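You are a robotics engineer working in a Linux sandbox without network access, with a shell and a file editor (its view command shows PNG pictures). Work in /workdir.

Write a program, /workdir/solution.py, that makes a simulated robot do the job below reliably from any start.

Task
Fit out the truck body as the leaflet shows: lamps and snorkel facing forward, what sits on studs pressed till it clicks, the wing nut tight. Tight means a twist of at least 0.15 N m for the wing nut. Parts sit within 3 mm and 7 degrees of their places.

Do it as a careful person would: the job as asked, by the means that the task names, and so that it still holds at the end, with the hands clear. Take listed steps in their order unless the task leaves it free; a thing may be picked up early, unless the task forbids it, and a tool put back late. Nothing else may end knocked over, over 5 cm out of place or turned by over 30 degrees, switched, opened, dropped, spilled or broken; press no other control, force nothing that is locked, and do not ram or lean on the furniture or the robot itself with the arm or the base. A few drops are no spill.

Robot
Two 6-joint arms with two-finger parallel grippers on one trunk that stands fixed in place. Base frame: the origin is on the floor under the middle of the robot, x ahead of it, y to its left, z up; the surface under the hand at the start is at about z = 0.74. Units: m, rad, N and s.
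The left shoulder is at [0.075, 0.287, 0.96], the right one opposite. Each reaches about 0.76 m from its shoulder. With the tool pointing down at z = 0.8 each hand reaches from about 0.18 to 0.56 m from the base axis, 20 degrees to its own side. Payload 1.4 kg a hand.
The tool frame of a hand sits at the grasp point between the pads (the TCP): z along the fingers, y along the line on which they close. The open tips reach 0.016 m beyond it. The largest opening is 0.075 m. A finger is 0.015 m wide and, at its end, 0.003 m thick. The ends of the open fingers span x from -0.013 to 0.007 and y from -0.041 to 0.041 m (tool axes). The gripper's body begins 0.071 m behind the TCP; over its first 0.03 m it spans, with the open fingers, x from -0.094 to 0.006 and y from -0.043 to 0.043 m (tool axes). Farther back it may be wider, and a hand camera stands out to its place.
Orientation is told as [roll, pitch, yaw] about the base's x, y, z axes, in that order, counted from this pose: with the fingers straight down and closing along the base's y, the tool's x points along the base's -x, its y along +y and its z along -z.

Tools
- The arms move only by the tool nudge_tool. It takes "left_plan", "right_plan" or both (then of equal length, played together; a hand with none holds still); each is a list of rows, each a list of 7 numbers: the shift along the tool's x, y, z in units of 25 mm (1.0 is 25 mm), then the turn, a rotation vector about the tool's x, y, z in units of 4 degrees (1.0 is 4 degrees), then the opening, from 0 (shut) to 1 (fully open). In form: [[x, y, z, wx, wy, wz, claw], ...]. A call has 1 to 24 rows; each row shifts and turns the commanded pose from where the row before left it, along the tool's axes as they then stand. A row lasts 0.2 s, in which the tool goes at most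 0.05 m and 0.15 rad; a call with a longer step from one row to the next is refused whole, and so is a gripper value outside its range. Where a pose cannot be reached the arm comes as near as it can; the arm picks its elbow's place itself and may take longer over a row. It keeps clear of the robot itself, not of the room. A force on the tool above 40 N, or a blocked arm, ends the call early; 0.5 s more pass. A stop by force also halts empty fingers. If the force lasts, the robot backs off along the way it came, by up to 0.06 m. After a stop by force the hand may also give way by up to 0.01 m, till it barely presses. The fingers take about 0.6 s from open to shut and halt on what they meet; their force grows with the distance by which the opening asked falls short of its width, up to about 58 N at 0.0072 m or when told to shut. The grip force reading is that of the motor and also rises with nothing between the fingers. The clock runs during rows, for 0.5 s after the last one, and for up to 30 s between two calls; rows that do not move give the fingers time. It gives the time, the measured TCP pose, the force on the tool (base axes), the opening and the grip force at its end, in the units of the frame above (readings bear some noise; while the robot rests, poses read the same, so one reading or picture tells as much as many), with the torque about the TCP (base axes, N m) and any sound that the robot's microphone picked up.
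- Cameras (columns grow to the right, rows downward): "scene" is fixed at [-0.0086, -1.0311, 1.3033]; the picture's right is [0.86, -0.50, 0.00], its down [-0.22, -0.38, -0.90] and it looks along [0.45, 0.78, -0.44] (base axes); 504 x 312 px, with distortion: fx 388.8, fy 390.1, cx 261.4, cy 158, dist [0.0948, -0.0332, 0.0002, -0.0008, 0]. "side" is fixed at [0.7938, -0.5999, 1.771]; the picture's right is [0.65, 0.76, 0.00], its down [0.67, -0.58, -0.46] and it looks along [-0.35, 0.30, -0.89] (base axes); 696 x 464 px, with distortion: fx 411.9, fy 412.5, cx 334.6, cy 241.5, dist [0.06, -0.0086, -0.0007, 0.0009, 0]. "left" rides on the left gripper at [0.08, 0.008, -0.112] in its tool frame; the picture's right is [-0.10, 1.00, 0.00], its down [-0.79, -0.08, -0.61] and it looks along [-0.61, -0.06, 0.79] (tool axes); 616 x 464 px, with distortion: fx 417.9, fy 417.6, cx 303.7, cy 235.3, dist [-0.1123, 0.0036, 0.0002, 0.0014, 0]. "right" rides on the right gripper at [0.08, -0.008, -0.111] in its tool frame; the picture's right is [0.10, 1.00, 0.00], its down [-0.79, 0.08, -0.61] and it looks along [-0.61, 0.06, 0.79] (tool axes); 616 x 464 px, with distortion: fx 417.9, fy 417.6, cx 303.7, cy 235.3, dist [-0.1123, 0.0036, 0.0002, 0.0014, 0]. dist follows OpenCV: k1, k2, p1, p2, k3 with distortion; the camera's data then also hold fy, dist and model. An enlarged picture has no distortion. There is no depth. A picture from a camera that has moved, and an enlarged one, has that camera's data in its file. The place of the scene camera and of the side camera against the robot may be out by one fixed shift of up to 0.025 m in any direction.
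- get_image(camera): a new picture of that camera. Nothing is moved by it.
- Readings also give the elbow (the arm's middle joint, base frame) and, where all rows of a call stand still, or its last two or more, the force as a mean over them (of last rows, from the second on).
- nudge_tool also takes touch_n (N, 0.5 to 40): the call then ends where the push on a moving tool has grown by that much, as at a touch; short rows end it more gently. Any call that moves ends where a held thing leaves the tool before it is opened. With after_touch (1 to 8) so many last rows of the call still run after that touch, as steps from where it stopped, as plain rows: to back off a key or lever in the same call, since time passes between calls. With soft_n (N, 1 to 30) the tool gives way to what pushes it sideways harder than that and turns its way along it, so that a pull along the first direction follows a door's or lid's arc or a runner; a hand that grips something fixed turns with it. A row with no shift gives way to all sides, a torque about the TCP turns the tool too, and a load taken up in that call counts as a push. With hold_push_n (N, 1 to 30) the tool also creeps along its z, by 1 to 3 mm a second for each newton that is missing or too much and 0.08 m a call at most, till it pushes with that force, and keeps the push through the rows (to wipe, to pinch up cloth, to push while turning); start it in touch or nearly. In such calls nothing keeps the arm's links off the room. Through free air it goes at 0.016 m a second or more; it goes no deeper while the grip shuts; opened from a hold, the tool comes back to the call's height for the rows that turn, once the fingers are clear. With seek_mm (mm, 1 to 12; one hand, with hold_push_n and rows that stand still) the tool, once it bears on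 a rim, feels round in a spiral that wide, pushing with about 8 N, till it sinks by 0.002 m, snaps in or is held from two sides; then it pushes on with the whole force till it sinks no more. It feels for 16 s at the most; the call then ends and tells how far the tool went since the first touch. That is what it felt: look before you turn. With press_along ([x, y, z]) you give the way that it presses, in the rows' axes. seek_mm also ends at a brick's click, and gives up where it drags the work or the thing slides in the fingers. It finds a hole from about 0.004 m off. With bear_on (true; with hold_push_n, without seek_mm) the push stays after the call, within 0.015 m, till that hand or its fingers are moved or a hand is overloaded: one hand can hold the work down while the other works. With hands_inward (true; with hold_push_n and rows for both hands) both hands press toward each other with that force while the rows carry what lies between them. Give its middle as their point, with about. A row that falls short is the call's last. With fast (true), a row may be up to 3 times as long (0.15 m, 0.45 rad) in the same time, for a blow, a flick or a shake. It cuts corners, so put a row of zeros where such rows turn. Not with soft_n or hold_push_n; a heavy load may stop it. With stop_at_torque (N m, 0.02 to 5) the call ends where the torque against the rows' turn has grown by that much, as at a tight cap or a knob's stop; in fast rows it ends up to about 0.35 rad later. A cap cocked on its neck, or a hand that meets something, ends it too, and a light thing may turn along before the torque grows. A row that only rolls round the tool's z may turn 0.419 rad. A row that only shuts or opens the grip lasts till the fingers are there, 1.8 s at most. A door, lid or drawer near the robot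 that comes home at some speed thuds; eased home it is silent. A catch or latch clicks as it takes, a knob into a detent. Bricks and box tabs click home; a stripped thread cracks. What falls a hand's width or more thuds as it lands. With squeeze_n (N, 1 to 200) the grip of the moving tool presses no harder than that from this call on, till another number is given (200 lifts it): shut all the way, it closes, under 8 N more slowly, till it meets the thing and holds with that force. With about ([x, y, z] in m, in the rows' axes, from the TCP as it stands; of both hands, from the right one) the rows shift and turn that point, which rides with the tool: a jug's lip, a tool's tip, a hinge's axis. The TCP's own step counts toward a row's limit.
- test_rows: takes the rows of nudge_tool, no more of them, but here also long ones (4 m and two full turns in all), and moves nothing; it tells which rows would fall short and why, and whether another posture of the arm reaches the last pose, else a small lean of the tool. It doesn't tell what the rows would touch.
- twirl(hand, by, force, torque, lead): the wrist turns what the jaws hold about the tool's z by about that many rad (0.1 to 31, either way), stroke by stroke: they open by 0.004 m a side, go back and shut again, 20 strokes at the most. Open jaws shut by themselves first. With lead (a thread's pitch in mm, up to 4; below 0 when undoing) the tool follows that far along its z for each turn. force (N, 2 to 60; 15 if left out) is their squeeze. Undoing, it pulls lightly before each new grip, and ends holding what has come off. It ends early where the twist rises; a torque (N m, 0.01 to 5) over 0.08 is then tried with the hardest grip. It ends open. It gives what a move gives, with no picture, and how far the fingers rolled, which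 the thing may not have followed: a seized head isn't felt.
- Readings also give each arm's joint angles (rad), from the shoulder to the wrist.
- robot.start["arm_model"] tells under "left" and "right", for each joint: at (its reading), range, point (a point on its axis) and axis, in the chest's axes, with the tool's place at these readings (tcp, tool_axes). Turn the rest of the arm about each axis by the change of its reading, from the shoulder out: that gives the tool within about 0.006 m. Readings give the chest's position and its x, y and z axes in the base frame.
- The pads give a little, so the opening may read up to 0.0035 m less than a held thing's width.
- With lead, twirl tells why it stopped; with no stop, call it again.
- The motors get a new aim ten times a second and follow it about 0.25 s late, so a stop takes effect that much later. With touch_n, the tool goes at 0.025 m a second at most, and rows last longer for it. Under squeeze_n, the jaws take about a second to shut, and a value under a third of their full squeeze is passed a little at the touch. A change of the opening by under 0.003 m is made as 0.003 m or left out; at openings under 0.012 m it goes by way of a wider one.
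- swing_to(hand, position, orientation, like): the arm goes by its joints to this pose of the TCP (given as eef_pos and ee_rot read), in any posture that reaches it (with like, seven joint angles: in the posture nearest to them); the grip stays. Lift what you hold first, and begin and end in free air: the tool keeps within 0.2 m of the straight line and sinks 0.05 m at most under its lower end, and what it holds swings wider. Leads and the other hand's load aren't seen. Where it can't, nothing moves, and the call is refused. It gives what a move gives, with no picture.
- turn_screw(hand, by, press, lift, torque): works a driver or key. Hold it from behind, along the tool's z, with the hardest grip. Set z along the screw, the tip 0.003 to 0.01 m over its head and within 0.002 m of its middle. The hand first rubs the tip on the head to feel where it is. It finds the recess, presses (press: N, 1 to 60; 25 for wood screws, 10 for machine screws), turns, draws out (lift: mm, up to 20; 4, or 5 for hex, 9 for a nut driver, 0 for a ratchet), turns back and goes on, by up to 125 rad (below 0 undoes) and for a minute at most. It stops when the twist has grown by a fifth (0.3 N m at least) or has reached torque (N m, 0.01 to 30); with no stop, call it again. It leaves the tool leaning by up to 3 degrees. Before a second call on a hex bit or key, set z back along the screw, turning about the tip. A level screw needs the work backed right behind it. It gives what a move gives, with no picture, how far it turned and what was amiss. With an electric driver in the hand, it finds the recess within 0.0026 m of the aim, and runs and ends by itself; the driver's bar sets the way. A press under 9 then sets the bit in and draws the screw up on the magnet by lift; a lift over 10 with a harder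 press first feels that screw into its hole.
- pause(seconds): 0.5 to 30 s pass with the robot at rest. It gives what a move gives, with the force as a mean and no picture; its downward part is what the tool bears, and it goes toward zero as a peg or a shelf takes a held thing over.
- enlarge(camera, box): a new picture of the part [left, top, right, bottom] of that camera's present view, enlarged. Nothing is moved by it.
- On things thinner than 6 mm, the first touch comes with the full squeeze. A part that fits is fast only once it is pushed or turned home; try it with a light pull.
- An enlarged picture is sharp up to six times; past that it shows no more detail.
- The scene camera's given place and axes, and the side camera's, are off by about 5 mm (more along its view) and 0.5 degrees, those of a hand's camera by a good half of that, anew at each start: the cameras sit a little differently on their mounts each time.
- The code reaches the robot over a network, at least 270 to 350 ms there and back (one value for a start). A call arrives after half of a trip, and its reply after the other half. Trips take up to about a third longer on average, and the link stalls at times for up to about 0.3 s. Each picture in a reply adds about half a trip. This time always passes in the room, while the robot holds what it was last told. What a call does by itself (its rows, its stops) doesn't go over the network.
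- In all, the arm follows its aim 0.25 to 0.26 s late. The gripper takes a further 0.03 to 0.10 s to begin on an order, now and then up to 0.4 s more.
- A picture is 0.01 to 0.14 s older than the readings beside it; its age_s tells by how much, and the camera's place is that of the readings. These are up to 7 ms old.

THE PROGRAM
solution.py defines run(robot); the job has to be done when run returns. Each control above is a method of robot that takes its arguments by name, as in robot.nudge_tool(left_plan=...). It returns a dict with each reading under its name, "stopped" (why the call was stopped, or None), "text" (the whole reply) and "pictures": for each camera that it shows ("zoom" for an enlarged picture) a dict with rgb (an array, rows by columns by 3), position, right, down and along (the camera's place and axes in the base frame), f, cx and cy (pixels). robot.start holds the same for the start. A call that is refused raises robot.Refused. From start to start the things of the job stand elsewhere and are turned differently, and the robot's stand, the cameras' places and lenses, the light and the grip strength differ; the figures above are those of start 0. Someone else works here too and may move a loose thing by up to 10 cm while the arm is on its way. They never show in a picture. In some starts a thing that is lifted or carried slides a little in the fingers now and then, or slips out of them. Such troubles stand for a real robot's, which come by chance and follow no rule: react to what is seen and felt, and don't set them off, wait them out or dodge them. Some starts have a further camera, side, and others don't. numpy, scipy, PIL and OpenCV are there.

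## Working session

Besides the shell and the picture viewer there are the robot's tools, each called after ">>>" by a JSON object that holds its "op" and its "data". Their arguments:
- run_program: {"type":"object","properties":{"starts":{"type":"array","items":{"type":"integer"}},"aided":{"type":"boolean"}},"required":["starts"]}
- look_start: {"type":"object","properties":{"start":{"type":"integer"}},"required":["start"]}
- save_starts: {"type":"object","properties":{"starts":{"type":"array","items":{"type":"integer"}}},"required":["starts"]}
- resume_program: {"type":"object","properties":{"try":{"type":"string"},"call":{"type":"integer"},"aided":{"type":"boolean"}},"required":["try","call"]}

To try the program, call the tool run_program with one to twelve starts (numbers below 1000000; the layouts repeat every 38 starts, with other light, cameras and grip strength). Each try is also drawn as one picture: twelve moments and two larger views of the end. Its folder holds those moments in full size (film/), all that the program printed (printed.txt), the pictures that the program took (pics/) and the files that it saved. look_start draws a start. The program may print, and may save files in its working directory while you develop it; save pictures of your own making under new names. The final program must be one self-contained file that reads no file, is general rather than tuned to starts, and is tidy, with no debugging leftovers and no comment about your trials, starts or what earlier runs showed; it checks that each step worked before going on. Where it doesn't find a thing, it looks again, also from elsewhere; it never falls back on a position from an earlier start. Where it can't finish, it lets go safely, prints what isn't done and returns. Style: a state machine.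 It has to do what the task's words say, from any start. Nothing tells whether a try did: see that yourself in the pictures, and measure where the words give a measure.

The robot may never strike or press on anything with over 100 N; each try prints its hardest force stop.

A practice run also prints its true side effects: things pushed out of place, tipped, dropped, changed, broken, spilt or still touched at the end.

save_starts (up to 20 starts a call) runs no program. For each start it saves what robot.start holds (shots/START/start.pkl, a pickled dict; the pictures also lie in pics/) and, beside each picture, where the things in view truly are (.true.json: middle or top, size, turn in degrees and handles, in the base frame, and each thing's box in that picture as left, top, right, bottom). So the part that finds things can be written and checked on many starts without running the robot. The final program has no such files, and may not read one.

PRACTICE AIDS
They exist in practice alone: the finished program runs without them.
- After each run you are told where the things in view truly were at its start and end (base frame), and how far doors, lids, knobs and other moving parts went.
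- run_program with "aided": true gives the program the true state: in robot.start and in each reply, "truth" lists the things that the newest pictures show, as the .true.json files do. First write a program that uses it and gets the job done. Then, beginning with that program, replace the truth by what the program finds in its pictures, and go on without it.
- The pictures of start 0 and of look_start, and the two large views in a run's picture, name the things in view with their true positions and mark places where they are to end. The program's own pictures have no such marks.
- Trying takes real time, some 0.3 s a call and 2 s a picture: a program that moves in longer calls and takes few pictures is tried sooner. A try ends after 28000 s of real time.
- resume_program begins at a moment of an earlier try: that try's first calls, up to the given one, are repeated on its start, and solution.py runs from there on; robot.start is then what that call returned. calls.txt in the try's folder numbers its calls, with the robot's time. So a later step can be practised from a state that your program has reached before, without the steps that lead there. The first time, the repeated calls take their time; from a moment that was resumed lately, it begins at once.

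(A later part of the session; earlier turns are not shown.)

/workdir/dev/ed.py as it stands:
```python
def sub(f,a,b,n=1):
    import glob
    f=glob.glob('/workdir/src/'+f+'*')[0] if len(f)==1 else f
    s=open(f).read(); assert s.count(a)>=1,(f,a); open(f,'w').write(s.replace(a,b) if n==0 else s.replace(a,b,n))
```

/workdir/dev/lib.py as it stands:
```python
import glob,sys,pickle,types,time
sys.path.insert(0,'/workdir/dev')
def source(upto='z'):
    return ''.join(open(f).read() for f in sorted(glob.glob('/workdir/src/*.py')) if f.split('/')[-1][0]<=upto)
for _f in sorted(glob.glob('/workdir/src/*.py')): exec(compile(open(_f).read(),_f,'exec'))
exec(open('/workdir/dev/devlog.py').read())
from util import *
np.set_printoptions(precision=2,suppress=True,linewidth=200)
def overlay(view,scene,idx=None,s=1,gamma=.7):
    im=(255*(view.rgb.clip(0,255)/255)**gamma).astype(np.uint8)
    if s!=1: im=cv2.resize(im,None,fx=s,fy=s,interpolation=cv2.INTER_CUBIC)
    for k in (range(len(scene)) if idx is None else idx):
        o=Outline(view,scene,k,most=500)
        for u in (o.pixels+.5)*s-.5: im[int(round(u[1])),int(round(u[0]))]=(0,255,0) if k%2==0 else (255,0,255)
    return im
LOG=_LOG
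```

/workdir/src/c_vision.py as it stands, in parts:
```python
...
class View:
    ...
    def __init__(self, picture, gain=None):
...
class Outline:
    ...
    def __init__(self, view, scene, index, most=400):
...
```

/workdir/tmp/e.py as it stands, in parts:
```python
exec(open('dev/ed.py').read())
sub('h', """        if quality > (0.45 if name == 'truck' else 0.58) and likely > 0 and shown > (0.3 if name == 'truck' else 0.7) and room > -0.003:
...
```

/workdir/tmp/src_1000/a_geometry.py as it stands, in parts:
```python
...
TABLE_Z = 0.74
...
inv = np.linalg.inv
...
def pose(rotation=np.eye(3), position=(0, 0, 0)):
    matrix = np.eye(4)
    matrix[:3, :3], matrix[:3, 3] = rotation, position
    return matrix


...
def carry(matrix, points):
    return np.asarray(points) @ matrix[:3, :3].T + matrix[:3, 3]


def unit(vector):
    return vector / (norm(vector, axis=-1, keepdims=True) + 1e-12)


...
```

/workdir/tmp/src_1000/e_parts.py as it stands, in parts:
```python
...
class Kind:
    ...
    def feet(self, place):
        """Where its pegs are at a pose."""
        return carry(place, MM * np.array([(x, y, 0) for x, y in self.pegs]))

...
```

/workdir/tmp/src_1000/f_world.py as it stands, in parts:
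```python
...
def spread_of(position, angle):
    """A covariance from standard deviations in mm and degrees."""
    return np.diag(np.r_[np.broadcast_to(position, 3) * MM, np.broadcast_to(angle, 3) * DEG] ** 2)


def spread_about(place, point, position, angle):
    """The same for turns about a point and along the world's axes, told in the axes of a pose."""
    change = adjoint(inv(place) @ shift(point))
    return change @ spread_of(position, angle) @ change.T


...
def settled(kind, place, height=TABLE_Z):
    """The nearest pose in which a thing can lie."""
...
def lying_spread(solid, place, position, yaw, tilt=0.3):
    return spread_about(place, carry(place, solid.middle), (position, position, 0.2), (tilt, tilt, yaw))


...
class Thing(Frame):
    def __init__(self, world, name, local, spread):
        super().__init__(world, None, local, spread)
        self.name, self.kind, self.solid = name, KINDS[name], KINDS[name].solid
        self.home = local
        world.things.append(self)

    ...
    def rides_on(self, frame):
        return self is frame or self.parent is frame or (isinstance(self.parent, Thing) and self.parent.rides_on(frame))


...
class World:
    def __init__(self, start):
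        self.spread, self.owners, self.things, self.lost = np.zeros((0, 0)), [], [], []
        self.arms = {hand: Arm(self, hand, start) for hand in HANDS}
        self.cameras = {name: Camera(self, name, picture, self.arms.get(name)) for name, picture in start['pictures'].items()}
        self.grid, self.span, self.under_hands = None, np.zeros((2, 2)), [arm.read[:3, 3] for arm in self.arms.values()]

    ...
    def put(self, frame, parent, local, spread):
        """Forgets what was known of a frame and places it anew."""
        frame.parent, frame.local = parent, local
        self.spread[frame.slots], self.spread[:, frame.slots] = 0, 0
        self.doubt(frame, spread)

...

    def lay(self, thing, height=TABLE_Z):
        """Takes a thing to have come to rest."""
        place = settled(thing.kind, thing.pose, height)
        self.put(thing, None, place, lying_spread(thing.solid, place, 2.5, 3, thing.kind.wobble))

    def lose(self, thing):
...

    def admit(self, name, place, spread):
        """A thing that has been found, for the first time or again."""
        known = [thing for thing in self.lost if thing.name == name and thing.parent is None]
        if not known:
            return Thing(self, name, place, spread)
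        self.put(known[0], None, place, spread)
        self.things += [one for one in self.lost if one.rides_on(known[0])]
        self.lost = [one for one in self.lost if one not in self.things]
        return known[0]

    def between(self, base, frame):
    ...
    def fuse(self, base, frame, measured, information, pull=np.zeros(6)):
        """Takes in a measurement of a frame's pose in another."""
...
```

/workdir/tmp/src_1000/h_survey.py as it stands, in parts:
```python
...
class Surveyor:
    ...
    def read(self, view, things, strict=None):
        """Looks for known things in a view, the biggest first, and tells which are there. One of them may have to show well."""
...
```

```bash
cd /workdir; cat src/i_plan.py
```

```text
# ---------------------------------------------------------------- choosing hands, grasps and ways round

BACK_OFF = 0.04
ARMS_LENGTH = 0.57  # how far from its shoulder a hand works on the table with ease
REGRASP = 1.5  # what it costs to put a thing down and take it anew
BULKY = {'leaflet': 999, 'rack': 4, 'pallet': 1.5, 'tyre': 1.5, 'bull bar': 1.5}  # and to put some things aside
WINGS = Pinch((0, 0, 0), Y, 36, ())  # the fingers' way round the nut's wings
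ROUND_THE_NUT = Grasps(Grasp(WINGS, pose(rot_y(tilt * DEG) @ DOWN, 5.5 * MM * Z) @ shift(-0.016 * Z), abs(tilt) / 12) for tilt in (0, 6, -6, 12, -12))


@dataclasses.dataclass
class Move:
    """A thing, as turned by one of its twins, is taken to a place: on its base, or on the table if there is none."""
    thing: Thing
    twin: np.ndarray
    arm: Arm
    grasp: Grasp
    place: np.ndarray
    base: Thing = None
    origin: np.ndarray = None  # where on the table it came from


def lean(tools):
    return np.arccos(np.clip(-tools[..., 2, 2], -1, 1))


def heading_of(place):
    return np.arctan2(place[1, 0], place[0, 0])


def from_shoulders(points):
    return cdist(points[:, :2], [SHOULDERS[hand][:2] for hand in HANDS])


def slide(start, end, pitch):
    """Poses about so far apart that lead from one pose on the table to another."""
    step = np.r_[end[:3, 3] - start[:3, 3], vector_of(end[:3, :3] @ start[:3, :3].T)]
    count = 1 + int((norm(step[:3]) + 0.2 * norm(step[3:])) / pitch)
    return displaced(start, np.arange(1, count + 1)[:, None] / count * step)


def lies_on(thing, pallet):
    return clearance(placed(shift(-0.008 * Z) @ thing.pose, thing.solid.balls), [(pallet.solid, pallet.pose)], 0) < 0.004 and thing.middle[2] > PALLET_Z


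def on_post(nut, truck):
    beside, above, tilt = nut.misfit(truck.pose @ seats_of(JOB[-1])[0])
    return nut.parent is truck and beside < 2.5 * MM and above < 10 * MM and tilt < 15 * DEG


def cheapest(options, costs):
    """The option with the least sum of costs. Each option's costs are worked out one by one, and only as long as it may win."""
    pending = [costs(option) for option in options]
    totals = np.array([next(terms) for terms in pending], float)
    while (term := next(pending[totals.argmin()], None)) is not None:
        totals[totals.argmin()] += term
    return options[totals.argmin()]


def strain(arm, tools, rise, fine, force):
    """What it costs an arm to work at each of some tool poses: infinite where it cannot get there, back off and rise."""
    costs = np.full(len(tools), np.inf)
    rough, margins = backward(arm.hand, tools)
    near = np.flatnonzero(margins > -0.25)
    if len(near):
        at = displaced(tools[near], -arm.errors @ arm.effects(rough[near])[1])
        postures, margins = backward(arm.hand, np.stack([at, at @ shift(-0.025 * Z), shift(rise * Z) @ at], 1))
        margins = (margins + (0, 0.03, 0.03)).min(1)
        good = (margins > 0.06) & (np.abs(postures - postures[:, :1]).max((1, 2)) < 0.6)
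        costs[near] = np.where(good, np.clip(1.3 - margins / 0.2, 0, None), np.inf)
        shy = np.minimum(shyness(at[good]), shyness(at[good] @ shift(-BACK_OFF * Z)) + 0.002)
        costs[near[good]] += np.where(shy > 0, np.clip(1.5 - shy / 0.01, 0, None), np.inf)
        costs[near] += ((0.5 if fine else 0.35) / np.maximum(postures[:, 0, 2] - BEND, 0.1)) ** 2  # a stretched arm is unsteady
        if fine:  # and a wrist far from over the work gives way to a push
            points, axes, _ = chain(arm.hand, postures[:, 0])
            ways = np.cross(axes, at[:, None, :3, 3] - points)
            strongest = LONGEST_LEAD / norm((ways * ways[..., 2:] / STIFFNESS[:, None]).sum(1), axis=1)
            costs[near] += np.clip((np.abs(ways[:, 3:5, 2]).max(1) - 0.13) / 0.04, 0, None) + np.clip((force - strongest) / 4, 0, 2.5)
    return costs + (lean(tools) / ((38 if fine else 70) * DEG)) ** 2


def tightness(spaces, places, obstacles):
    """What it costs to squeeze the hand in between other things."""
    room = clearance(placed(places, spaces), obstacles, TABLE_Z + 0.2 * MM, 0.003)
    return np.where(room > 0.6 * MM, 1 - room / 0.003, np.inf)


class Planner:
    def __init__(self, world):
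        self.world, self.arms, self.random = world, list(world.arms.values()), np.random.default_rng(0)
        self.shunned = []   # arms and tool poses at which something went wrong
        self.reserved = []  # solids and poses where nothing may be put down
        self.stubborn = collections.Counter()  # how often each thing could not be put aside

    def costs(self, grasps, places, obstacles, entry=None, force=0):
        """For each arm, pose and grasp, what it costs to take or leave a thing; with an entry, on studs that high, pushing with a force."""
        tools = (places[:, None] @ grasps.tools).reshape(-1, 4, 4)
        lowest = np.array([(grasps.sweeps @ np.float32([*place[2, :3], -1])).min(1) + place[2, 3] for place in places]).ravel()
        costs, which = np.full((len(self.arms), len(tools)), np.inf), np.flatnonzero((lean(tools) < 75 * DEG) & (lowest > TABLE_Z))
        for row, arm in zip(costs, self.arms):
            row[which] = strain(arm, tools[which], 0.015 + (entry or 0) * MM, entry is not None, force)
        which = np.flatnonzero(np.isfinite(costs).any(0))
        if len(which):
            costs[:, which] += tightness(grasps.sweeps[which % len(grasps)], places[which // len(grasps)], obstacles)
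        for row, arm in zip(costs, self.arms):
            which = np.flatnonzero(np.isfinite(row))
            if len(which):
                row[which[clearance(link_balls(arm.hand, backward(arm.hand, tools[which])[0]), obstacles[:-1]) < 0.012]] = np.inf
        for arm, tool in self.shunned:
            costs[self.arms.index(arm)] += 1.5 * np.exp(-(((tools - tool) / (0.6, 0.6, 0.6, 0.03)) ** 2).sum((1, 2)))
        return costs.reshape(len(self.arms), len(places), len(grasps))

    def efforts(self, *task):
        """For each arm and grasp, the least of these costs, and at which pose that is."""
        costs = self.costs(*task)
        return costs.min(1), costs.argmin(1)

    def strokes(self, seat, obstacles):
        """The cost of the easiest stroke that turns the nut on, its arm, the tool's pose at its start, and its angle."""
        places, lengths = seat @ spins(24)[::-1], np.arange(7, 13)
        costs = self.costs(ROUND_THE_NUT, places, obstacles, 0) + ROUND_THE_NUT.costs
        costs = np.array([np.max([np.roll(costs, -k, 1) for k in range(length + 1)], 0) + (12 - length) / 4 for length in lengths])
        length, arm, start, grasp = np.unravel_index(costs.argmin(), costs.shape)
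        return costs.min(), self.arms[arm], places[start] @ ROUND_THE_NUT.tools[grasp], lengths[length] * 15 * DEG

    def rough_grasps(self, thing):
        def feasible(tools):
            low = placed(tools, hand_balls(0.02)[::3]) @ (0, 0, 1, -1)
            return (low.min(1) > carry(thing.pose, thing.solid.corners)[:, 2].min() - 3 * MM) & (np.max([backward(hand, tools)[1] for hand in HANDS], 0) > -0.1)
        return thing.kind.rough_grasps(thing.pose, feasible)

    def table(self):
        """The table's axes, and the corners of a part of it that is sure: where its grid showed or things stood, and to both sides of the leaflet."""
        axes = self.world.grid.pose if self.world.grid else np.eye(4)
        feet = [carry(inv(axes) @ thing.home, thing.solid.corners[(thing.solid.corners @ thing.home[2, :3]).argsort()[:8]]) for thing in self.world.things]
        sides = [carry(inv(axes), leaflet.middle) + 0.56 * side * Y for leaflet in self.world.named('leaflet') for side in SIDES]
        feet = np.vstack(feet + sides + [carry(inv(axes), self.world.under_hands)])
        sure = np.vstack([feet[:, :2], self.world.span])
        return axes, sure.min(0), sure.max(0)

    def scattered(self, solid, lies, farthest=ARMS_LENGTH, both=False):
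        """Poses of a solid all over the table, so far from a shoulder at most, or from both."""
        axes, low, high = self.table()
        spots = carry(axes, np.c_[self.random.uniform(low, high, (12000, 2)), np.zeros(12000)])
        reach = np.sort(from_shoulders(spots))
        spots = spots[(reach[:, 0] > 0.17) & (reach[:, int(both)] < farthest)]
        return resting(solid, turns(2, self.random.uniform(0, 2 * np.pi, len(spots))) @ np.array(lies)[self.random.integers(len(lies), size=len(spots))], spots)

    def around(self, solid, places):
        """Poses of a solid on the table that are close to some others."""
        places = np.array(places)[self.random.integers(len(places), size=400)]
        spots = places[:, :3, :3] @ solid.middle + places[:, :3, 3] + self.random.normal(0, 0.035, (len(places), 3))
        return resting(solid, turns(2, self.random.normal(0, 0.3, len(places))) @ places[:, :3, :3], spots)

    def free(self, kind, places, obstacles, count):
        """So many of some poses at which a kind of thing lies free on the table, each with what it costs if narrow or unsteady."""
        (axes, low, high), found = self.table(), []
        for some in np.array_split(places, 1 + len(places) // 400):
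            balls = placed(some, kind.solid.balls[:60])
            flat, room = carry(inv(axes), balls[..., :3])[..., :2], clearance(balls, obstacles + self.reserved, 0, 0.035)
            good = ((flat > low) & (flat < high)).all((1, 2)) & (room > 0.014)
            found += zip(some[good], (1 - room / 0.035 + 8 * bool(kind.rolls) * (some[:, 2, 2] < 0.5))[good])
            if len(found) >= count:
                break
        return found[:count]

    def route(self, things, final, direct=True):
        """The first move of the easiest way for one of some like things to a goal that costs each arm and grasp so much.

        The move has no place if it goes straight there."""
        kind, holding = things[0].kind, things[0].kind.grasps.costs
        takings, twins = map(np.array, zip(*[self.efforts(kind.grasps, thing.pose @ kind.twins, self.world.obstacles(thing), None if thing.parent is None else kind.entry)
                                             for thing in things]))
        leavings, places, further = [final], [None], np.zeros(1)
        totals = (takings + holding + final)[None] + (0 if direct else np.inf)
        obstacles, lies = self.world.obstacles(*things[:len(things) == 1]), kind.leavings
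        for turn in range(10):
            if totals.min() < (REGRASP + final.min() + 1 if turn % 3 or turn < 6 else np.inf) or not np.isfinite(takings.min() + final.min()):
                break
            best = [places[k] for k in np.argsort(totals.min((1, 2, 3))[1:])[:5] + 1 if np.isfinite(totals[k].min())]
            lies = lies + [settled(kind, thing.pose)[:3, :3] for thing in things] * (turn == 5)
            tries = self.around(kind.solid, best) if best and turn % 3 else self.scattered(kind.solid, lies, ARMS_LENGTH + 0.012 * turn, direct and turn % 2)
            for place, narrow in self.free(kind, tries, obstacles, 30 if best and turn else 60):
                leavings.append(self.efforts(kind.grasps, place[None], obstacles + self.reserved[-1:])[0] + narrow / 4)
                places.append(place)
            stack = np.array(leavings)
            hops = [((leaving + holding)[np.isfinite(leaving)] + stack[:, np.isfinite(leaving)]).min(1, initial=np.inf) for leaving in leavings]
            further = dijkstra(np.array(hops) + REGRASP, indices=0)
            totals = takings + holding + (stack + further[:, None, None])[:, None]
            totals[0] += 0 if direct else np.inf
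        where, which, arm, grasp = np.unravel_index(totals.argmin(), totals.shape)
        log('PLAN', things[0].name, 'direct', totals[0].min(), 'best', totals.min(), 'further', further[where], 'take', takings.min(), 'final', final.min(), len(places))  # dev
        if np.isfinite(totals.min()):
            return Move(things[which], kind.twins[twins[which, arm, grasp]], self.arms[arm], kind.grasps[grasp], places[where])
        stuck = [thing for thing, taking in zip(things, takings) if not np.isfinite(taking + np.array(leavings)[1:]).any()]
        if not stuck or not np.isfinite(final.min()):
            raise Trouble(f'no way to move the {things[0].name} was found')
        return self.rescue(stuck[self.random.integers(len(stuck))])

    def rescue(self, thing):
        """A move that takes a thing, by any rough hold, to where it can be taken properly."""
        grasps, obstacles = self.rough_grasps(thing), self.world.obstacles(thing)
        taking = self.efforts(grasps, thing.pose[None], obstacles)[0] + grasps.costs if grasps else np.full(1, np.inf)
        if not np.isfinite(taking.min()):
            raise Trouble(f'no hold on the {thing.name} was found')
        best = taking.min(0).argsort()[:24]
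        grasps, least, move = Grasps([grasps[k] for k in best]), np.inf, None
        tries = self.scattered(thing.solid, [settled(thing.kind, thing.pose)[:3, :3]], ARMS_LENGTH + 0.03)
        for count, (place, narrow) in enumerate(self.free(thing.kind, tries, obstacles, 600)):
            costs = taking[:, best] + self.efforts(grasps, shift(8 * MM * Z) @ place[None], obstacles)[0] + narrow
            if costs.min() < least:
                costs += self.efforts(thing.kind.grasps, place @ thing.kind.twins, obstacles + self.reserved[-1:])[0].min()
            if costs.min() < least:
                least, (arm, grasp) = costs.min(), np.unravel_index(costs.argmin(), costs.shape)
                move = Move(thing, np.eye(4), self.arms[arm], grasps[grasp], place)
            if move and count > 150:
                break
        log('PLAN rescue', thing.name, taking.min(), least)  # dev
        if not move:
            raise Trouble(f'no free place for the {thing.name} was found')
        return move

    def bring(self, things, goals, base=None):
        """The next move that takes one of some like things to one of some poses on a base, or on the table."""
        kind, riders = things[0].kind, [thing for thing in things if thing.parent is not None or base is None]
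        final, goal = self.efforts(kind.grasps, goals if base is None else base.pose @ goals, self.world.obstacles(*riders), base and kind.entry, kind.push)
        move = self.route(riders or things, final)
        if move.place is None:
            move.place, move.base = goals[goal[self.arms.index(move.arm), kind.grasps.index(move.grasp)]], base
        return move

    def aside(self, thing, berth):
        """A move that takes a thing off the reserved part of the table, to where it is handy later on."""
        steps = [step for step in JOB if step.name == thing.name]
        ends = berth @ seats_on_truck(steps[0]) if steps else thing.home[None]
        around = [(KINDS['truck'].solid, berth)] * len(steps[:1]) + [STAND]
        return self.route([thing], self.efforts(thing.kind.grasps, ends, around, thing.kind.entry)[0].clip(None, 3), False)

    # -------- the truck's place

    def lane(self, truck, berth):
        """The space that the truck crosses on its way to a pose."""
        return [(KINDS['berth'].solid, place) for place in slide(truck.pose, berth, 0.03)]

    def in_lane(self, truck, berth):
        """The loose things that the truck would come close to: what lies on another first, then the biggest."""
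        lane, loose = self.lane(truck, berth), [thing for thing in self.world.things if thing.parent is None and thing is not truck]
        found = [thing for thing in loose if clearance(placed(thing.pose, thing.solid.balls), lane, 0) < (0.002 if thing.name == 'leaflet' else 0.012)]
        above = [thing for thing in loose if any(one.name == 'pallet' and lies_on(thing, one) for one in found)]
        return above + sorted([thing for thing in found if thing not in above], key=lambda thing: -thing.solid.radius)

    def load(self, truck, place):
        """The truck and what is on it, were it at another pose."""
        return [(thing.solid, place @ inv(truck.pose) @ thing.pose) for thing in self.world.things if thing.rides_on(truck)]

    def eases(self, truck):
        """For each loose part, a function that tells what it costs to take it beside some solids in the truck's stead."""
        def ease(thing, rough, solids):
            obstacles = solids + self.world.obstacles(thing, truck)
            least = self.efforts(thing.kind.grasps, thing.pose @ thing.kind.twins, obstacles)[0].min()
            if np.isfinite(least) or not rough():
                return least
            return REGRASP + (self.efforts(rough(), thing.pose[None], obstacles)[0] + rough().costs).min()
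        return {thing: functools.partial(ease, thing, functools.cache(functools.partial(self.rough_grasps, thing)))
                for thing in self.world.things if thing.parent is None and any(step.name == thing.name for step in JOB)}

    def reach(self, step, place):
        """What a step costs with the truck at a pose; more for an arm to which the parts must be passed."""
        if step.name == 'nut':
            return self.strokes(place @ seats_of(step)[0], built(place, JOB[:-1]) + [STAND])[0]
        loose = np.reshape([thing.middle for thing in self.world.named(step.name) if thing.parent is None], (-1, 3))
        passing = REGRASP * (from_shoulders(loose) > ARMS_LENGTH).any(0)
        return (self.efforts(KINDS[step.name].grasps, place @ seats_on_truck(step), [STAND], 0, KINDS[step.name].push)[0].min(1) + passing).min()

    def berth(self, truck, steps, urgency):
        """A pose for the truck, and the things to be moved first since they are in its way or would be hemmed in there.

        The pose frees parts that cannot be taken now, or else suits the next of some steps and the hardest ones."""
        def costs(place):
            yield -REGRASP if place is here else 3 * gap(here, place)[0] + \
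                sum(BULKY.get(thing.name, 0.5) + 3 * self.stubborn[thing] ** 2 for thing in self.in_lane(truck, place))
            yield from (weight * min(self.reach(step, place), 8) for step, weight in weights.items() if weight)
            yield from (min(eases[thing](self.load(truck, place)), 60) for thing in eases if not np.isfinite(now[thing]))
        here, heading, eases = truck.pose, heading_of(truck.pose), self.eases(truck)
        weights = {step: max(urgency * (step is steps[0]), {'board': 2, 'nut': 0.3}.get(step.name, 0)) for step in steps}
        now = {thing: ease(self.load(truck, here)) for thing, ease in eases.items()}
        turned = rot_z(np.sign(heading) * np.clip(abs(heading), 85 * DEG, 95 * DEG))
        berth = cheapest([here] + [pose(turned, (x, y, TABLE_Z)) for x in np.arange(0.38, 0.49, 0.02) for y in np.arange(-0.24, 0.25, 0.04)], costs)
        berth = berth if apart(here, berth, 0.02, 6 * DEG) else here
        blockers = [] if berth is here else self.in_lane(truck, berth)
        hemmed = [thing for thing, ease in eases.items() if thing not in blockers and self.stubborn[thing] < 2 and
                  ease(self.load(truck, berth) if thing.name == 'rack' else built(berth, JOB)) > now[thing] + 2 * REGRASP]
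        return berth, blockers + hemmed

    def tow(self, truck, berth):
        """A move that slides the truck to a pose, or as far toward it as one hold allows."""
        grasps, places = truck.kind.grasps, np.array(slide(truck.pose, berth, 0.03))
        costs = [self.efforts(grasps, place[None], self.load(truck, place) + [STAND])[0] for place in places]
        costs = np.maximum.accumulate(np.maximum(costs, self.efforts(grasps, truck.pose[None], self.world.obstacles())[0]))
        costs += grasps.costs + (lean(grasps.tools) / (30 * DEG)) ** 4
        costs[:-1] += 3 + np.arange(len(places) - 1)[::-1, None, None] / 10
        log('PLAN tow', costs.min((1, 2)))  # dev
        if not np.isfinite(costs.min()):
            raise Trouble('no hold on the truck was found')
        far, arm, grasp = np.unravel_index(costs.argmin(), costs.shape)
        return Move(truck, np.eye(4), self.arms[arm], grasps[grasp], places[far])

    def way_out(self, move):
        """A place on the table for what a hand holds, as it now lies in the fingers."""
        thing, grasps = move.thing, Grasps([Grasp(move.grasp.pinch, inv(move.thing.local))])
        obstacles = self.world.obstacles(thing)
        free = self.free(thing.kind, self.scattered(thing.solid, thing.kind.leavings), obstacles, 200)
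        costs = np.array([narrow + self.efforts(grasps, place[None], obstacles)[0][self.arms.index(move.arm), 0] for place, narrow in free])
        if np.isfinite(costs.min(initial=np.inf)):
            return free[costs.argmin()][0]
        if move.origin is None:
            raise Trouble(f'no free place for the {thing.name} was found')
        return move.origin

    def poke(self, thing):
        """The arm, and its tool's pose on a thing, with which to press it home."""
        pokes = thing.kind.pokes
        costs = self.efforts(pokes, thing.pose[None], self.world.obstacles(), 0, thing.kind.push + 4)[0] + lean(pokes.tools) / (25 * DEG)
        if not np.isfinite(costs.min()):
            raise Trouble(f'the {thing.name} cannot be pressed')
        arm, which = np.unravel_index(costs.argmin(), costs.shape)
        return self.arms[arm], pokes.tools[which]
```

```bash
cd /workdir; cat src/g_motion.py
```

```text
# ---------------------------------------------------------------- moving the soft arms

LEVERS = np.array([0.45, 0.45, 0.4, 0.24, 0.17, 0.08])  # about how far each joint is from the fingertips
SCATTER = spread_of(0.55, 0.1)  # of what the tool makes of a command
SHY_BALLS = np.vstack([hand_balls(0.05)[:-len(PALM_BALLS):5] + (0, 0, 0, 0.008), PALM_BALLS[:-4] + (0, 0, 0, 0.022),
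                       PALM_BALLS[-4:] + (0, 0, 0, 0.004)])
SUBSETS = np.array(list(itertools.product((0, 1), repeat=6)))[1:]


class Trouble(Exception):
    """A step did not go as planned."""


class Astray(Trouble):
    def __init__(self, thing):
        super().__init__(f'the {thing.name} is not where it was')
        self.thing = thing


def yardstick(tool, points, weights=np.eye(3), tilt=0.012):
    """Rows that turn a small step of the tool into the weighted lengths by which it misses at some points."""
    rotation = tool[:3, :3]
    rows = [weights @ np.c_[rotation, -skew(point - tool[:3, 3]) @ rotation] / np.sqrt(len(points)) for point in points]
    return np.vstack(rows + [np.c_[np.zeros((3, 3)), tilt * rotation]])


def shyness(tools):
    """How much further than it insists the robot is from its own body, at some tool poses as read."""
    return clearance(placed(tools, SHY_BALLS), [STAND], 0)


def eased(rows):
    """Shares of a way that starts and ends gently, for a way that would take so many rows at an even pace."""
    count = 2 + int(1.3 * rows)
    return (1 - np.cos(np.pi * np.arange(1, count + 1) / count))[:, None] / 2


def wound(tool, point, angle):
    """A pose turned clockwise about the upright line through a point."""
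    return poses(turns(2, -angle), point) @ shift(-point) @ tool


class Driver:
    """Carries out motions, keeping the world up to date."""

    def __init__(self, robot, world):
        self.robot, self.world, self.reply, self.clicks = robot, world, robot.start, 0
        self.random = np.random.default_rng(0)

    def call(self, control, **arguments):
        try:
            self.reply = getattr(self.robot, control)(**arguments)
        except self.robot.Refused as refusal:
            raise Trouble(f'{control} was refused: {refusal}')
        self.world.note(self.reply)
        self.clicks += sum(line.count('snap') + line.count('click') for line in self.reply['text'].splitlines() if line.startswith('heard'))
        trace(self, control, arguments)  # dev
        return self.reply

    def picture(self, camera, around=None, radius=0.0):
        """A view from a camera, enlarged about a point if one is given; None if that point is not in its picture."""
        if around is None:
            view = camera.view(self.robot.get_image(camera=camera.name)['pictures'][camera.name])
        else:
            point = carry(inv(camera.pose), around)
            centre = camera.pixels(point)
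            if point[2] < 0.03 or (centre < 0).any() or (centre > camera.size).any():
                return None
            half = camera.size / 2 * np.clip(2 * radius * camera.lens['f'] / point[2] / camera.size[1], 1 / 6, 1)
            centre = centre.clip(half, camera.size - half)
            box = [float(value) for value in (*(centre - half), *(centre + half))]
            view = camera.view(self.robot.enlarge(camera=camera.name, box=box)['pictures']['zoom'])
        self.world.expose(view)
        return view

    def anchor(self, arm):
        """Gives the arm a known aim again. Only in free air."""
        if arm.adrift:
            arm.aim, arm.adrift = arm.q + arm.leads(arm.q, 0), False
            tool = forward(arm.hand, arm.aim)
            self.call('swing_to', hand=arm.hand, position=tool[:3, 3].tolist(), like=list(self.reply[arm.hand + '_joint angles']),
                      orientation=Rotation.from_matrix(tool[:3, :3] @ DOWN).as_euler('xyz').tolist())

    def play(self, arm, aims, **options):
        """Sends the joints' aims as rows, one for every 0.2 s. False if the arm was stopped on the way."""
        rows = []
        for aim in aims:
            whole = step_of(inv(forward(arm.hand, arm.aim)) @ forward(arm.hand, aim))
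            between = forward(arm.hand, np.linspace(arm.aim, aim, 2 + int(max(norm(whole[:3]) / 0.04, norm(whole[3:]) / 0.12))))
            rows += [np.r_[step_of(inv(a) @ b) / np.repeat((0.025, 4 * DEG), 3), arm.opening / OPEN] for a, b in zip(between, between[1:])]
            arm.aim = aim
        for first in range(0, len(rows), 24):
            if self.call('nudge_tool', **{arm.hand + '_plan': np.array(rows[first:first + 24]).tolist()}, **options)['stopped']:
                arm.aim, arm.adrift = arm.q, True
                return False
        return True

    def bear(self, arm, aims):
        if not self.play(arm, aims):
            raise Trouble(f'the {arm.hand} arm was stopped')

    def grip(self, arm, opening, **options):
        rows = 1 + int(abs(opening - arm.width) / 0.025)
        arm.opening = min(opening, OPEN)
        self.play(arm, [arm.aim] * (rows + 1), **options)

    def move(self, arm, postures, free=True):
        """Goes through closely spaced postures, and ends with an aim at which the joints are at ease."""
        (aims, ways), end = arm.aims(postures), postures[-1]
        self.bear(arm, aims + [aims[-1], aims[-1], end + arm.leads(end, 0)])
        if free and gap(arm.read, forward(arm.hand, end))[0] > 0.012:
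            log('  adrift', (end - arm.q) / MM)  # dev
            arm.adrift = True
        elif free:
            arm.learn(end, ways)

    def wind(self, arm, tool, point, angle, push=0.0, **options):
        """Winds the tool on from a pose about a point, pushing down there. False if it is stopped."""
        postures = arm.posture(wound(tool, point, angle * eased(abs(angle) / 0.15)[:, 0]))[0]
        points, axes, _ = chain(arm.hand, postures)
        aims = np.array(arm.aims(postures)[0]) - push * np.cross(axes, point - points)[..., 2] / STIFFNESS
        return self.play(arm, [*aims, aims[-1]], **options)

    def follow(self, arm, postures, pace=0.025):
        """Goes through postures, halting at each."""
        path = [arm.q]
        for q in postures:
            step = q - path[-1]
            path += list(path[-1] + eased(np.abs(step * np.maximum(LEVERS, 0.2)).max() / pace) * step * (np.abs(step) > 0.002))
        self.move(arm, path[1:])

    def glide(self, arm, *tools, pace=0.012, free=True):
        """Takes the tool along straight lines through some poses."""
        path, at = [arm.q], arm.pose
        for tool in tools:
            step = np.r_[tool[:3, 3] - at[:3, 3], vector_of(tool[:3, :3] @ at[:3, :3].T)]
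            postures, margins = arm.posture(displaced(at, eased(max(norm(step[:3]), 0.2 * norm(step[3:])) / pace) * step))
            if margins[-1] < -0.03 and free:
                raise Trouble(f'the {arm.hand} arm cannot reach that far')
            postures = postures[:max(1, (margins > -0.03).sum())].clip(LOWEST, HIGHEST)
            path += list(np.where(np.abs(postures - path[-1]).max(0) > 0.002, postures, path[-1]))
            at = tool
        self.move(arm, path[1:], free)

    def trim(self, arm, goal, rows):
        """One small step toward a tool pose, by only those joints that are worth their scatter."""
        wanted, steering = rows @ step_of(inv(arm.pose) @ goal), jacobian(arm.hand, arm.q)
        slopes = rows @ steering
        used, scatter = slopes * SUBSETS[:, None], np.linalg.solve(steering, np.sqrt(SCATTER))
        normal = np.swapaxes(used, 1, 2) @ used + np.diag((0.07 * norm(slopes, axis=0)) ** 2 + 1e-9)
        steps = np.linalg.solve(normal, (wanted @ used)[..., None])[..., 0]
        strays = 0.7 * ((used @ scatter) ** 2).sum((1, 2)) + 0.3 * ((used * norm(scatter, axis=1)) ** 2).sum((1, 2))
        step, before = steps[(((steps @ slopes.T - wanted) ** 2).sum(1) + 0.3 * strays).argmin()], arm.q
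        self.move(arm, [arm.q + step])
        log('    trim', norm(wanted) / MM, (step / MM).round(), ((arm.q - before) / MM).round())  # dev

    def settle(self, arm, goal, rows, within, tries=8):
        """Trims till the tool is near enough to a pose by a yardstick, and tells how near it is."""
        for attempt in range(tries + 1):
            miss = norm(rows @ step_of(inv(arm.pose) @ goal))
            if miss < within * (1 + attempt / tries) or attempt == tries:
                log('  settled', attempt, miss / MM)  # dev
                if miss > within + 5 * MM:
                    arm.adrift = True
                    raise Trouble(f'the {arm.hand} arm does not get where it should')
                return miss
            self.trim(arm, goal, rows)

    def offsets(self, arm, force, point, torque=np.zeros(3)):
        """How far the joints' aims must lead for the tool to put a force and a torque on something at a point."""
        tool = arm.pose
        wrench = np.r_[force @ tool[:3, :3], (torque + np.cross(point - tool[:3, 3], force)) @ tool[:3, :3]]
        return jacobian(arm.hand, arm.q).T @ wrench / STIFFNESS

    # -------- ways through free air

    def bulk(self, arm):
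        """Balls in the tool's axes for the hand and for what it carries."""
        carried = [placed(inv(arm.pose) @ thing.pose, thing.solid.balls) for thing in self.world.things if thing.rides_on(arm)]
        return np.vstack([hand_balls(max(arm.width, arm.opening))] + carried)

    def other(self, arm):
        return next(one for one in self.world.arms.values() if one is not arm)

    def elbow_room(self, arm, postures, balls):
        """The clearance from the other arm in each of a stack of postures."""
        mine = np.concatenate([placed(arm.tool(postures), balls[::5]), link_balls(arm.hand, postures)], 1)
        theirs = self.other(arm).balls()[::-2]
        apart = cdist(mine[..., :3].reshape(-1, 3), theirs[:, :3]) - theirs[:, 3]
        return (apart.min(1).reshape(mine.shape[:2]) - mine[..., 3]).min(1) - 0.03

    def room(self, arm, postures, balls, obstacles, others=True):
        """The clearance of the tool's balls and of the arm's links in each of a stack of postures."""
        least = np.min([clearance(placed(arm.tool(postures), balls), obstacles), clearance(link_balls(arm.hand, postures), obstacles[:-1]),
                        shyness(forward(arm.hand, postures)) + 0.012], 0)
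        return np.minimum(least, self.elbow_room(arm, postures, balls)) if others else least

    def waypoints(self, arm, ends):
        """Postures over and behind two postures, between them, and high over the table."""
        tools, random = forward(arm.hand, ends), self.random
        escapes = np.vstack([shift(up * Z) @ tools @ shift(-back * Z) for up in (0, 0.025, 0.06, 0.11, 0.17) for back in (0, 0.03, 0.07) if up or back])
        tools = np.repeat(tools, 40, 0)
        inward = (SHOULDERS[arm.hand] - tools[:, :3, 3]) * (1, 1, 0)
        tools[:, :3, 3] += random.uniform(0.02, 0.28, (80, 1)) * Z + random.uniform(-0.15, 0.5, (80, 1)) * inward + random.normal(0, 0.02, (80, 3))
        mixed = ends[0] + random.uniform(0, 1, (60, 1)) * (ends[1] - ends[0]) + random.normal((0, -0.35, -0.1, 0, 0, 0), 0.3, (60, 6))
        high = [(end[0], *bends, *(end[4:] + share * ((np.pi / 2, 0) - end[4:])))
                for end in ends for share in (0, 0.7) for bends in ((-0.2, 1.9, 1.1), (0.2, 1.4, 1.1), (-0.4, 1.9, 0.6))]
        return np.vstack([backward(arm.hand, np.vstack([escapes, tools]))[0], mixed, high]).clip(LOWEST + 0.04, HIGHEST - 0.04)

    def route(self, arm, goal, margin):
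        """Postures that lead to a goal posture through free air, or None."""
        def cramped(postures):
            needed = np.minimum(tight, 0.7 * tight) - 0.001 + 6 * margin * cdist(postures * LEVERS, ends * LEVERS)
            return self.room(arm, postures, balls, obstacles) < needed.min(1).clip(None, margin)
        balls, obstacles, ends = self.bulk(arm), self.world.obstacles(arm), np.array([arm.q, goal])
        tight, nodes = self.room(arm, ends, balls, obstacles), self.waypoints(arm, ends)
        nodes = np.vstack([ends, nodes[~cramped(nodes)]])
        spans = cdist(nodes * LEVERS, nodes * LEVERS)
        lengths, checked = spans + 0.06, set()
        for _ in range(100):
            before = dijkstra(lengths, indices=0, return_predecessors=True)[1]
            if before[1] < 0:
                return None
            way = [1]
            while way[0]:
                way.insert(0, before[way[0]])
            fresh = [pair for pair in zip(way, way[1:]) if pair not in checked]
            if not fresh:
                return nodes[way[1:]]
            a, b = fresh[0]
            checked.add((a, b))
            postures = np.linspace(nodes[a], nodes[b], 8 + int(spans[a, b] / 0.012))
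            for away in cdist(postures[cramped(postures)][::10] * LEVERS, nodes * LEVERS):  # legs that pass close by may be blocked too
                lengths += 0.1 * np.exp(-((away + away[:, None]) ** 2 - spans ** 2) / 0.25 ** 2) * np.outer(away > 0.04, away > 0.04)
                lengths[a, b] = lengths[b, a] = np.inf
        return None

    def parking(self, arm):
        return np.array([np.sign(SHOULDERS[arm.hand][1]) * 0.9, -0.2, 1.6, 1.2, np.pi / 2, 0])

    def travel(self, arm, goal):
        """Takes an arm to a posture, with the other one out of its way, the slower the narrower the way is."""
        other = self.other(arm)
        way = self.route(arm, goal, 0.022) if self.elbow_room(arm, goal[None], self.bulk(arm))[0] > 0.035 else None
        if way is None and norm(other.q - self.parking(other)) > 0.2:
            with contextlib.suppress(Trouble):
                self.thread(other, self.parking(other))
        self.thread(arm, goal, way)

    def thread(self, arm, goal, way=None):
        for margin, pace in ((0.022, 0.03 if arm.held is None else 0.022), (0.011, 0.015), (0.005, 0.01)):
            way = self.route(arm, goal, margin) if way is None else way
            if way is not None:
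                self.anchor(arm)
                return self.follow(arm, way, pace)
        raise Trouble(f'no free way for the {arm.hand} arm')
```

```bash
cd /workdir; cat dev/ed.py; cat > tmp/e1.py <<'EOF'
exec(open('dev/ed.py').read())
sub('f', "self.grid, self.span, self.under_hands = None, np.zeros((2, 2)), [arm.read[:3, 3] for arm in self.arms.values()]", "self.grid, self.span = None, np.zeros((2, 2))")
sub('i', """        feet = np.vstack(feet + sides + [carry(inv(axes), self.world.under_hands)])
        sure = np.vstack([feet[:, :2], self.world.span])
""", """        sure = np.vstack([np.vstack(feet + sides)[:, :2], self.world.span])
""")
sub('f', '''    def lay(self, thing, height=TABLE_Z):
        """Takes a thing to have come to rest."""
        place = settled(thing.kind, thing.pose, height)
        self.put(thing, None, place, lying_spread(thing.solid, place, 2.5, 3, thing.kind.wobble))
''', '''    def lay(self, thing, witness, height=TABLE_Z, blur=2.5):
        """Takes a thing to have come to rest, within some mm of the line on which a hand or a camera now has it."""
        place = settled(thing.kind, thing.pose, height)
        self.put(thing, None, place, lying_spread(thing.solid, place, 100, 30, thing.kind.wobble))
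        sight = np.r_[unit(thing.middle - witness.pose[:3, 3]) @ place[:3, :3], 0, 0, 0]
        spread = spread_about(place, thing.middle, blur, (90, 90, 3)) + 0.01 * np.outer(sight, sight)
        self.fuse(witness, thing, inv(witness.pose) @ place, inv(spread))
''')
sub('f', '''    def admit(self, name, place, spread):
        """A thing that has been found, for the first time or again."""
        known = [thing for thing in self.lost if thing.name == name and thing.parent is None]
        if not known:
            return Thing(self, name, place, spread)
        self.put(known[0], None, place, spread)
        self.things += [one for one in self.lost if one.rides_on(known[0])]
        self.lost = [one for one in self.lost if one not in self.things]
        return known[0]
''', '''    def admit(self, name, place):
        """A thing that has been found, for the first time or again."""
        known = [thing for thing in self.lost if thing.name == name and thing.parent is None]
        if not known:
            return Thing(self, name, place)
        known[0].local = place
        self.things += [one for one in self.lost if one.rides_on(known[0])]
        self.lost = [one for one in self.lost if one not in self.things]
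        return known[0]
''')
sub('f', '''    def __init__(self, world, name, local, spread):
        super().__init__(world, None, local, spread)
''', '''    def __init__(self, world, name, local):
        super().__init__(world, None, local, spread_of(100, 30))
''')
EOF
grep -n "Thing(" dev/*.py | head -20; grep -n "\.home" src/*.py; grep -n "under_hands" -r dev tmp/*.py | head
```

```text
def sub(f,a,b,n=1):
    import glob
    f=glob.glob('/workdir/src/'+f+'*')[0] if len(f)==1 else f
    s=open(f).read(); assert s.count(a)>=1,(f,a); open(f,'w').write(s.replace(a,b) if n==0 else s.replace(a,b,n))
dev/dry.py:7:    for n,p in LAY[i]: Thing(W,n,p,spread_of(1,1))
dev/mk_layouts.py:14:        Thing(W,n,resting(k.solid,R,np.array(t['centre']),PALLET_Z-.0005 if n=='board' else TABLE_Z),spread_of(1,1))
dev/mk_layouts.py:15:    b=W.named('board');Thing(W,'pallet',pose(b[0].pose[:3,:3],np.r_[(b[0].middle+b[1].middle)[:2]/2,TABLE_Z]),spread_of(1,1))
dev/mk_layouts.py:28:        note+=f' {n}{"" if j<8*len(sp) else "?"} {P[:2,3]}';Thing(W,n,P,spread_of(1,1))
dev/t21.py:2:W=World(START);T=Thing(W,'truck',np.eye(4),spread_of(1,1));P=Planner(W)
dev/t21.py:5:    t=Thing(W,st.name,seats_of(st)[0],spread_of(1,1));t.parent=T if st.base=='truck' else parts[0];parts.append(t)
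dev/t7.py:6:    for n,p in P[len(W.things):]: Thing(W,n,p,spread_of(1,1))
src/f_world.py:62:        self.home = local
src/i_plan.py:137:        feet = [carry(inv(axes) @ thing.home, thing.solid.corners[(thing.solid.corners @ thing.home[2, :3]).argsort()[:8]]) for thing in self.world.things]
src/i_plan.py:237:        ends = berth @ seats_on_truck(steps[0]) if steps else thing.home[None]
src/k_job.py:186:        self.step, self.berth = 'tidy', shift(-0.015 * X) @ self.truck.home
src/k_job.py:187:        if apart(self.truck.pose, self.truck.home, 0.038, 20 * DEG):
src/k_job.py:192:            if all(apart(pallet.pose, home, 0.035, 20 * DEG) for home in pallet.home @ pallet.kind.twins):
src/k_job.py:193:                self.move = self.planner.bring([pallet], shift(-0.01 * X) @ pallet.home @ pallet.kind.twins)
tmp/e1.py:2:sub('f', "self.grid, self.span, self.under_hands = None, np.zeros((2, 2)), [arm.read[:3, 3] for arm in self.arms.values()]", "self.grid, self.span = None, np.zeros((2, 2))")
tmp/e1.py:3:sub('i', """        feet = np.vstack(feet + sides + [carry(inv(axes), self.world.under_hands)])
tmp/t2.py:6:    ax,lo,hi=job.planner.table();print(s,'grid',W.grid.pose[:2,3].round(3),round(heading_of(W.grid.pose)/DEG,1),'lo',lo.round(3),'hi',hi.round(3),'span',W.span.round(2).ravel(),'hands',carry(inv(ax),np.array(W.under_hands))[:,:2].round(3).ravel())
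```

```bash
cd /workdir; cat dev/dry.py; cat dev/g.sh; ls dev | tr '\n' ' '
```

```text
exec(open('/workdir/dev/lib.py').read())
import os;os.chdir('/workdir/tmp');LOG['file']=open('/dev/null','w');LOG['cases']=False
LAY=pickle.load(open('/workdir/L.pkl','rb'))
START=pickle.load(open('/workdir/shots/0/start.pkl','rb'))
def layout(i,seed=None):
    W=World(START)
    for n,p in LAY[i]: Thing(W,n,p,spread_of(1,1))
    ly=W.named('leaflet')[0].middle[1];W.span=np.array([(.4,ly-.62),(.5,ly+.62)])
    if seed is not None:
        rng=np.random.default_rng(seed*100+i)
        for a in W.arms.values(): a.errors[:-6]=(rng.normal(size=len(a.DOUBTS))*a.DOUBTS)[:-6]
    return W


# ---- a dry run: the real job with ideal motion and no pictures
EV=[]
def keep(job,tag=''):
    if LOG['t']>9000: raise SystemExit
    LOG['last']=freeze(job)
def truly(t): return ''
def _move(self,arm,postures,free=True):
    P=np.array(postures);W=self.world;job=self.job
    if len(P):
        if slack(P).min()<-0.035: log('LIMIT',arm.hand,slack(P).min());EV.append('limit')
        P=P.clip(LOWEST,HIGHEST)
        balls=self.bulk(arm);n=len(hand_balls(0))
        obs=[t for t in W.things if not t.rides_on(arm)]
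        for t in obs:
            own=job.move is not None and t is job.move.thing and arm.opening==0
            c=clearance(placed(arm.tool(P),balls[:n]),[(t.solid,t.pose)],0).min() if not own else 1
            c2=clearance(placed(arm.tool(P),balls[n:]),[(t.solid,t.pose)],0).min() if len(balls)>n and not getattr(self,'seating',0) else 1
            if c<-0.0008 or c2<-0.0025: log('HIT',arm.hand,t.name,c/MM,c2/MM);EV.append('hit:'+t.name)
        if shyness(forward(arm.hand,P)).min()<-0.004: log('SHY',shyness(forward(arm.hand,P)).min()/MM);EV.append('shy')
        if self.elbow_room(arm,P,balls).min()<-0.01: log('ARMS',self.elbow_room(arm,P,balls).min()/MM);EV.append('arms')
        arm.q=arm.aim=P[-1];arm.read=forward(arm.hand,arm.q);LOG['t']+=.2*len(P)+1.5
Driver.move=_move
Driver.anchor=lambda self,arm:None
def _play(self,arm,aims,**o): return True
Driver.play=_play
def _grip(self,arm,opening,**o):
    arm.opening=min(opening,OPEN);arm.width=arm.opening if opening>0 else 0 if getattr(self,'poking',0) else self.job.move.grasp.width;LOG['t']+=1.5
Driver.grip=_grip
def jump(driver,arm,tool):
    q,m=arm.posture(tool);driver.move(arm,[q])
def _settle(self,arm,goal,rows,within,tries=8): jump(self,arm,goal);LOG['t']+=4
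Driver.settle=_settle
def _look(self,camera,things,*a): LOG['t']+=1;return {t:True for t in things}
Surveyor.look=_look
Surveyor.survey=lambda self:None
Surveyor.search=lambda self:None
World.fuse=lambda *a,**k:None
def _land(self,arm,point,drop,force=0): jump(self.driver,arm,shift(-drop*Z)@arm.pose)
Handler.land=_land
def _enter(self,arm,base,seat,attempt):
    self.hover(arm,base,seat,0);self.driver.seating=1;jump(self.driver,arm,base.pose@seat@inv(arm.held.local));self.driver.seating=0;return True
Handler.enter=_enter
def _press(self,arm,point): self.driver.clicks+=1;return True
Handler.press=_press
def _poke(self,arm,thing,tool):
    self.driver.poking=1;self.driver.grip(arm,0);self.driver.poking=0
    self.go(arm,*[shift(h*Z)@thing.pose@tool for h in (.03,.02)]);self.driver.glide(arm,thing.pose@tool);self.driver.glide(arm,shift(.025*Z)@arm.pose,free=False);self.driver.clicks+=1
Handler.poke=_poke
def _tow(self,arm,truck,goal):
    hold=inv(truck.pose)@arm.pose
    for p in slide(truck.pose,goal,.015):
        truck.local=p;jump(self.driver,arm,p@hold)
        for t in self.world.things:
            if t.parent is None and t is not truck and clearance(placed(t.pose,t.solid.balls),[(truck.solid,p)],0)<0: EV.append('bulldoze:'+t.name)
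    EV.append('tow');self.back_off(arm)
Handler.tow=_tow
def _screw(self,arm,nut,start,angle):
    truck=nut.parent;self.driver.grip(arm,.043);tool=truck.pose@start
    self.go(arm,*[shift(h*Z)@tool for h in (.045,.03,.022)]);self.driver.glide(arm,tool)
    post=nut.pose[:3,3];self.driver.move(arm,arm.posture(wound(tool,post,np.linspace(0,angle,9)))[0])
    EV.append(f'stroke{angle/DEG:.0f}/{lean(arm.pose)/DEG:.0f}');self.driver.glide(arm,shift(.03*Z)@arm.pose,free=False)
Handler.screw=_screw
_log=log
def log(*a):
    if a[0] in('TROUBLE',):
        if not any(e[0]=='{' for e in EV): open(f'/workdir/tmp/tr_{LOG["id"]}.z','wb').write(LOG['last'])
        EV.append('{'+f'{a[1]}: {a[2]}'+'}')
        if sum(e[0]=='{' for e in EV)>=int(os.environ.get('FAILS',4)): raise SystemExit
    if a[0]=='PUT': EV.append('put:'+a[1])
    if a[0]=='PLAN' and len(a)>5: LOG['worst']=max(LOG.get('worst',(0,'')),(round(min(a[5]-a[7],99),1),a[1]))
    if a[0]=='BERTH' and norm(a[1]-a[2])>0: EV.append(f'{a[1]}->{a[2]}')
    if a[0]=='PLAN rescue': EV.append('rescue:'+a[1])
    _log(*a)
_route=Driver.route
def route2(self,arm,goal,margin=.022):
    r=_route(self,arm,goal,margin)
    if margin<.02 and r is not None: EV.append(f'lax{margin*1000:.0f}')
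    if r is None and margin<.006:
        LOG['nr']=LOG.get('nr',0)+1
        open(f'/workdir/tmp/nr_{LOG["id"]}_{LOG["nr"]}.z','wb').write(freeze((self.world,arm.hand,goal)))
    return r
Driver.route=route2
def dry(i,seed):
    LOG['id']=f'{i}_{seed}';LOG['nr']=0
    EV.clear();LOG['t']=0;LOG['worst']=(0,'');LOG['file']=open(f'/workdir/tmp/dry{i}_{seed}.txt','w',buffering=1);t0=time.time()
    job=Job(types.SimpleNamespace(start={}),layout(i,seed));job.driver.robot=None;job.driver.job=job;job.driver.reply={'left_finger_force':0,'right_finger_force':0}
    try:
        with contextlib.redirect_stdout(None): job.run(job.survey)
    except SystemExit: pass
    ev=[f'{k}{"*"+str(n) if n>1 else ""}' for k,n in collections.Counter(e for e in EV if not e.startswith('put:')).items()]
    print(i,'OK ' if len(job.fitted)==17 and not sum(job.failures.values()) else 'BAD',len(job.fitted),f'{time.time()-t0:.0f}s t{LOG["t"]:.0f} puts',sum(e.startswith('put:') for e in EV),'P'*('put:pallet' in EV),LOG['worst'][1],LOG['worst'][0],' '.join(ev),flush=True)
    return job
if __name__=='__main__':
    for a in sys.argv[2:]:
        for i in range(int(a.split('-')[0]),int(a.split('-')[-1])+1): dry(i,int(sys.argv[1]))
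#!/bin/bash
# g.sh run [pattern]: the main events of a run
grep -nE "${2:-TROUBLE|PLAN|TAKE|FIT|ENTERED|LEFT|POKE|PUT|!!|keep|press|Error}" /workdir/runs/$1*/log.txt | sed 's/^.*log.txt://; s/; the commanded.*//' | cut -c1-${3:-175}
ba.py chk.py data.py devlog.py dry.py e10.py e11.py e12.py e13.py e14.py e20.py e21.py e5.py e6.py e7.py e8.py e9.py ed.py errfit.py exp1.py exp2.py exp3.py exp4.py fixedcal.py g.sh h_close.py h_drag.py h_group.py h_nut.py h_self.py h_self2.py h_strip.py init0.py k0.py lay.py lib.py mk_fingers.py mk_layouts.py near.py prof.py reach.py run_ba.py sh.py show.py survey.py survey2.py survey3.py survey4.py t1.py t10.py t11.py t12.py t13.py t14.py t15.py t16.py t17.py t18.py t19.py t2.py t20.py t21.py t22.py t23.py t3.py t4.py t5.py t6.py t7.py t8.py t9.py top.py tri.py util.py 
```

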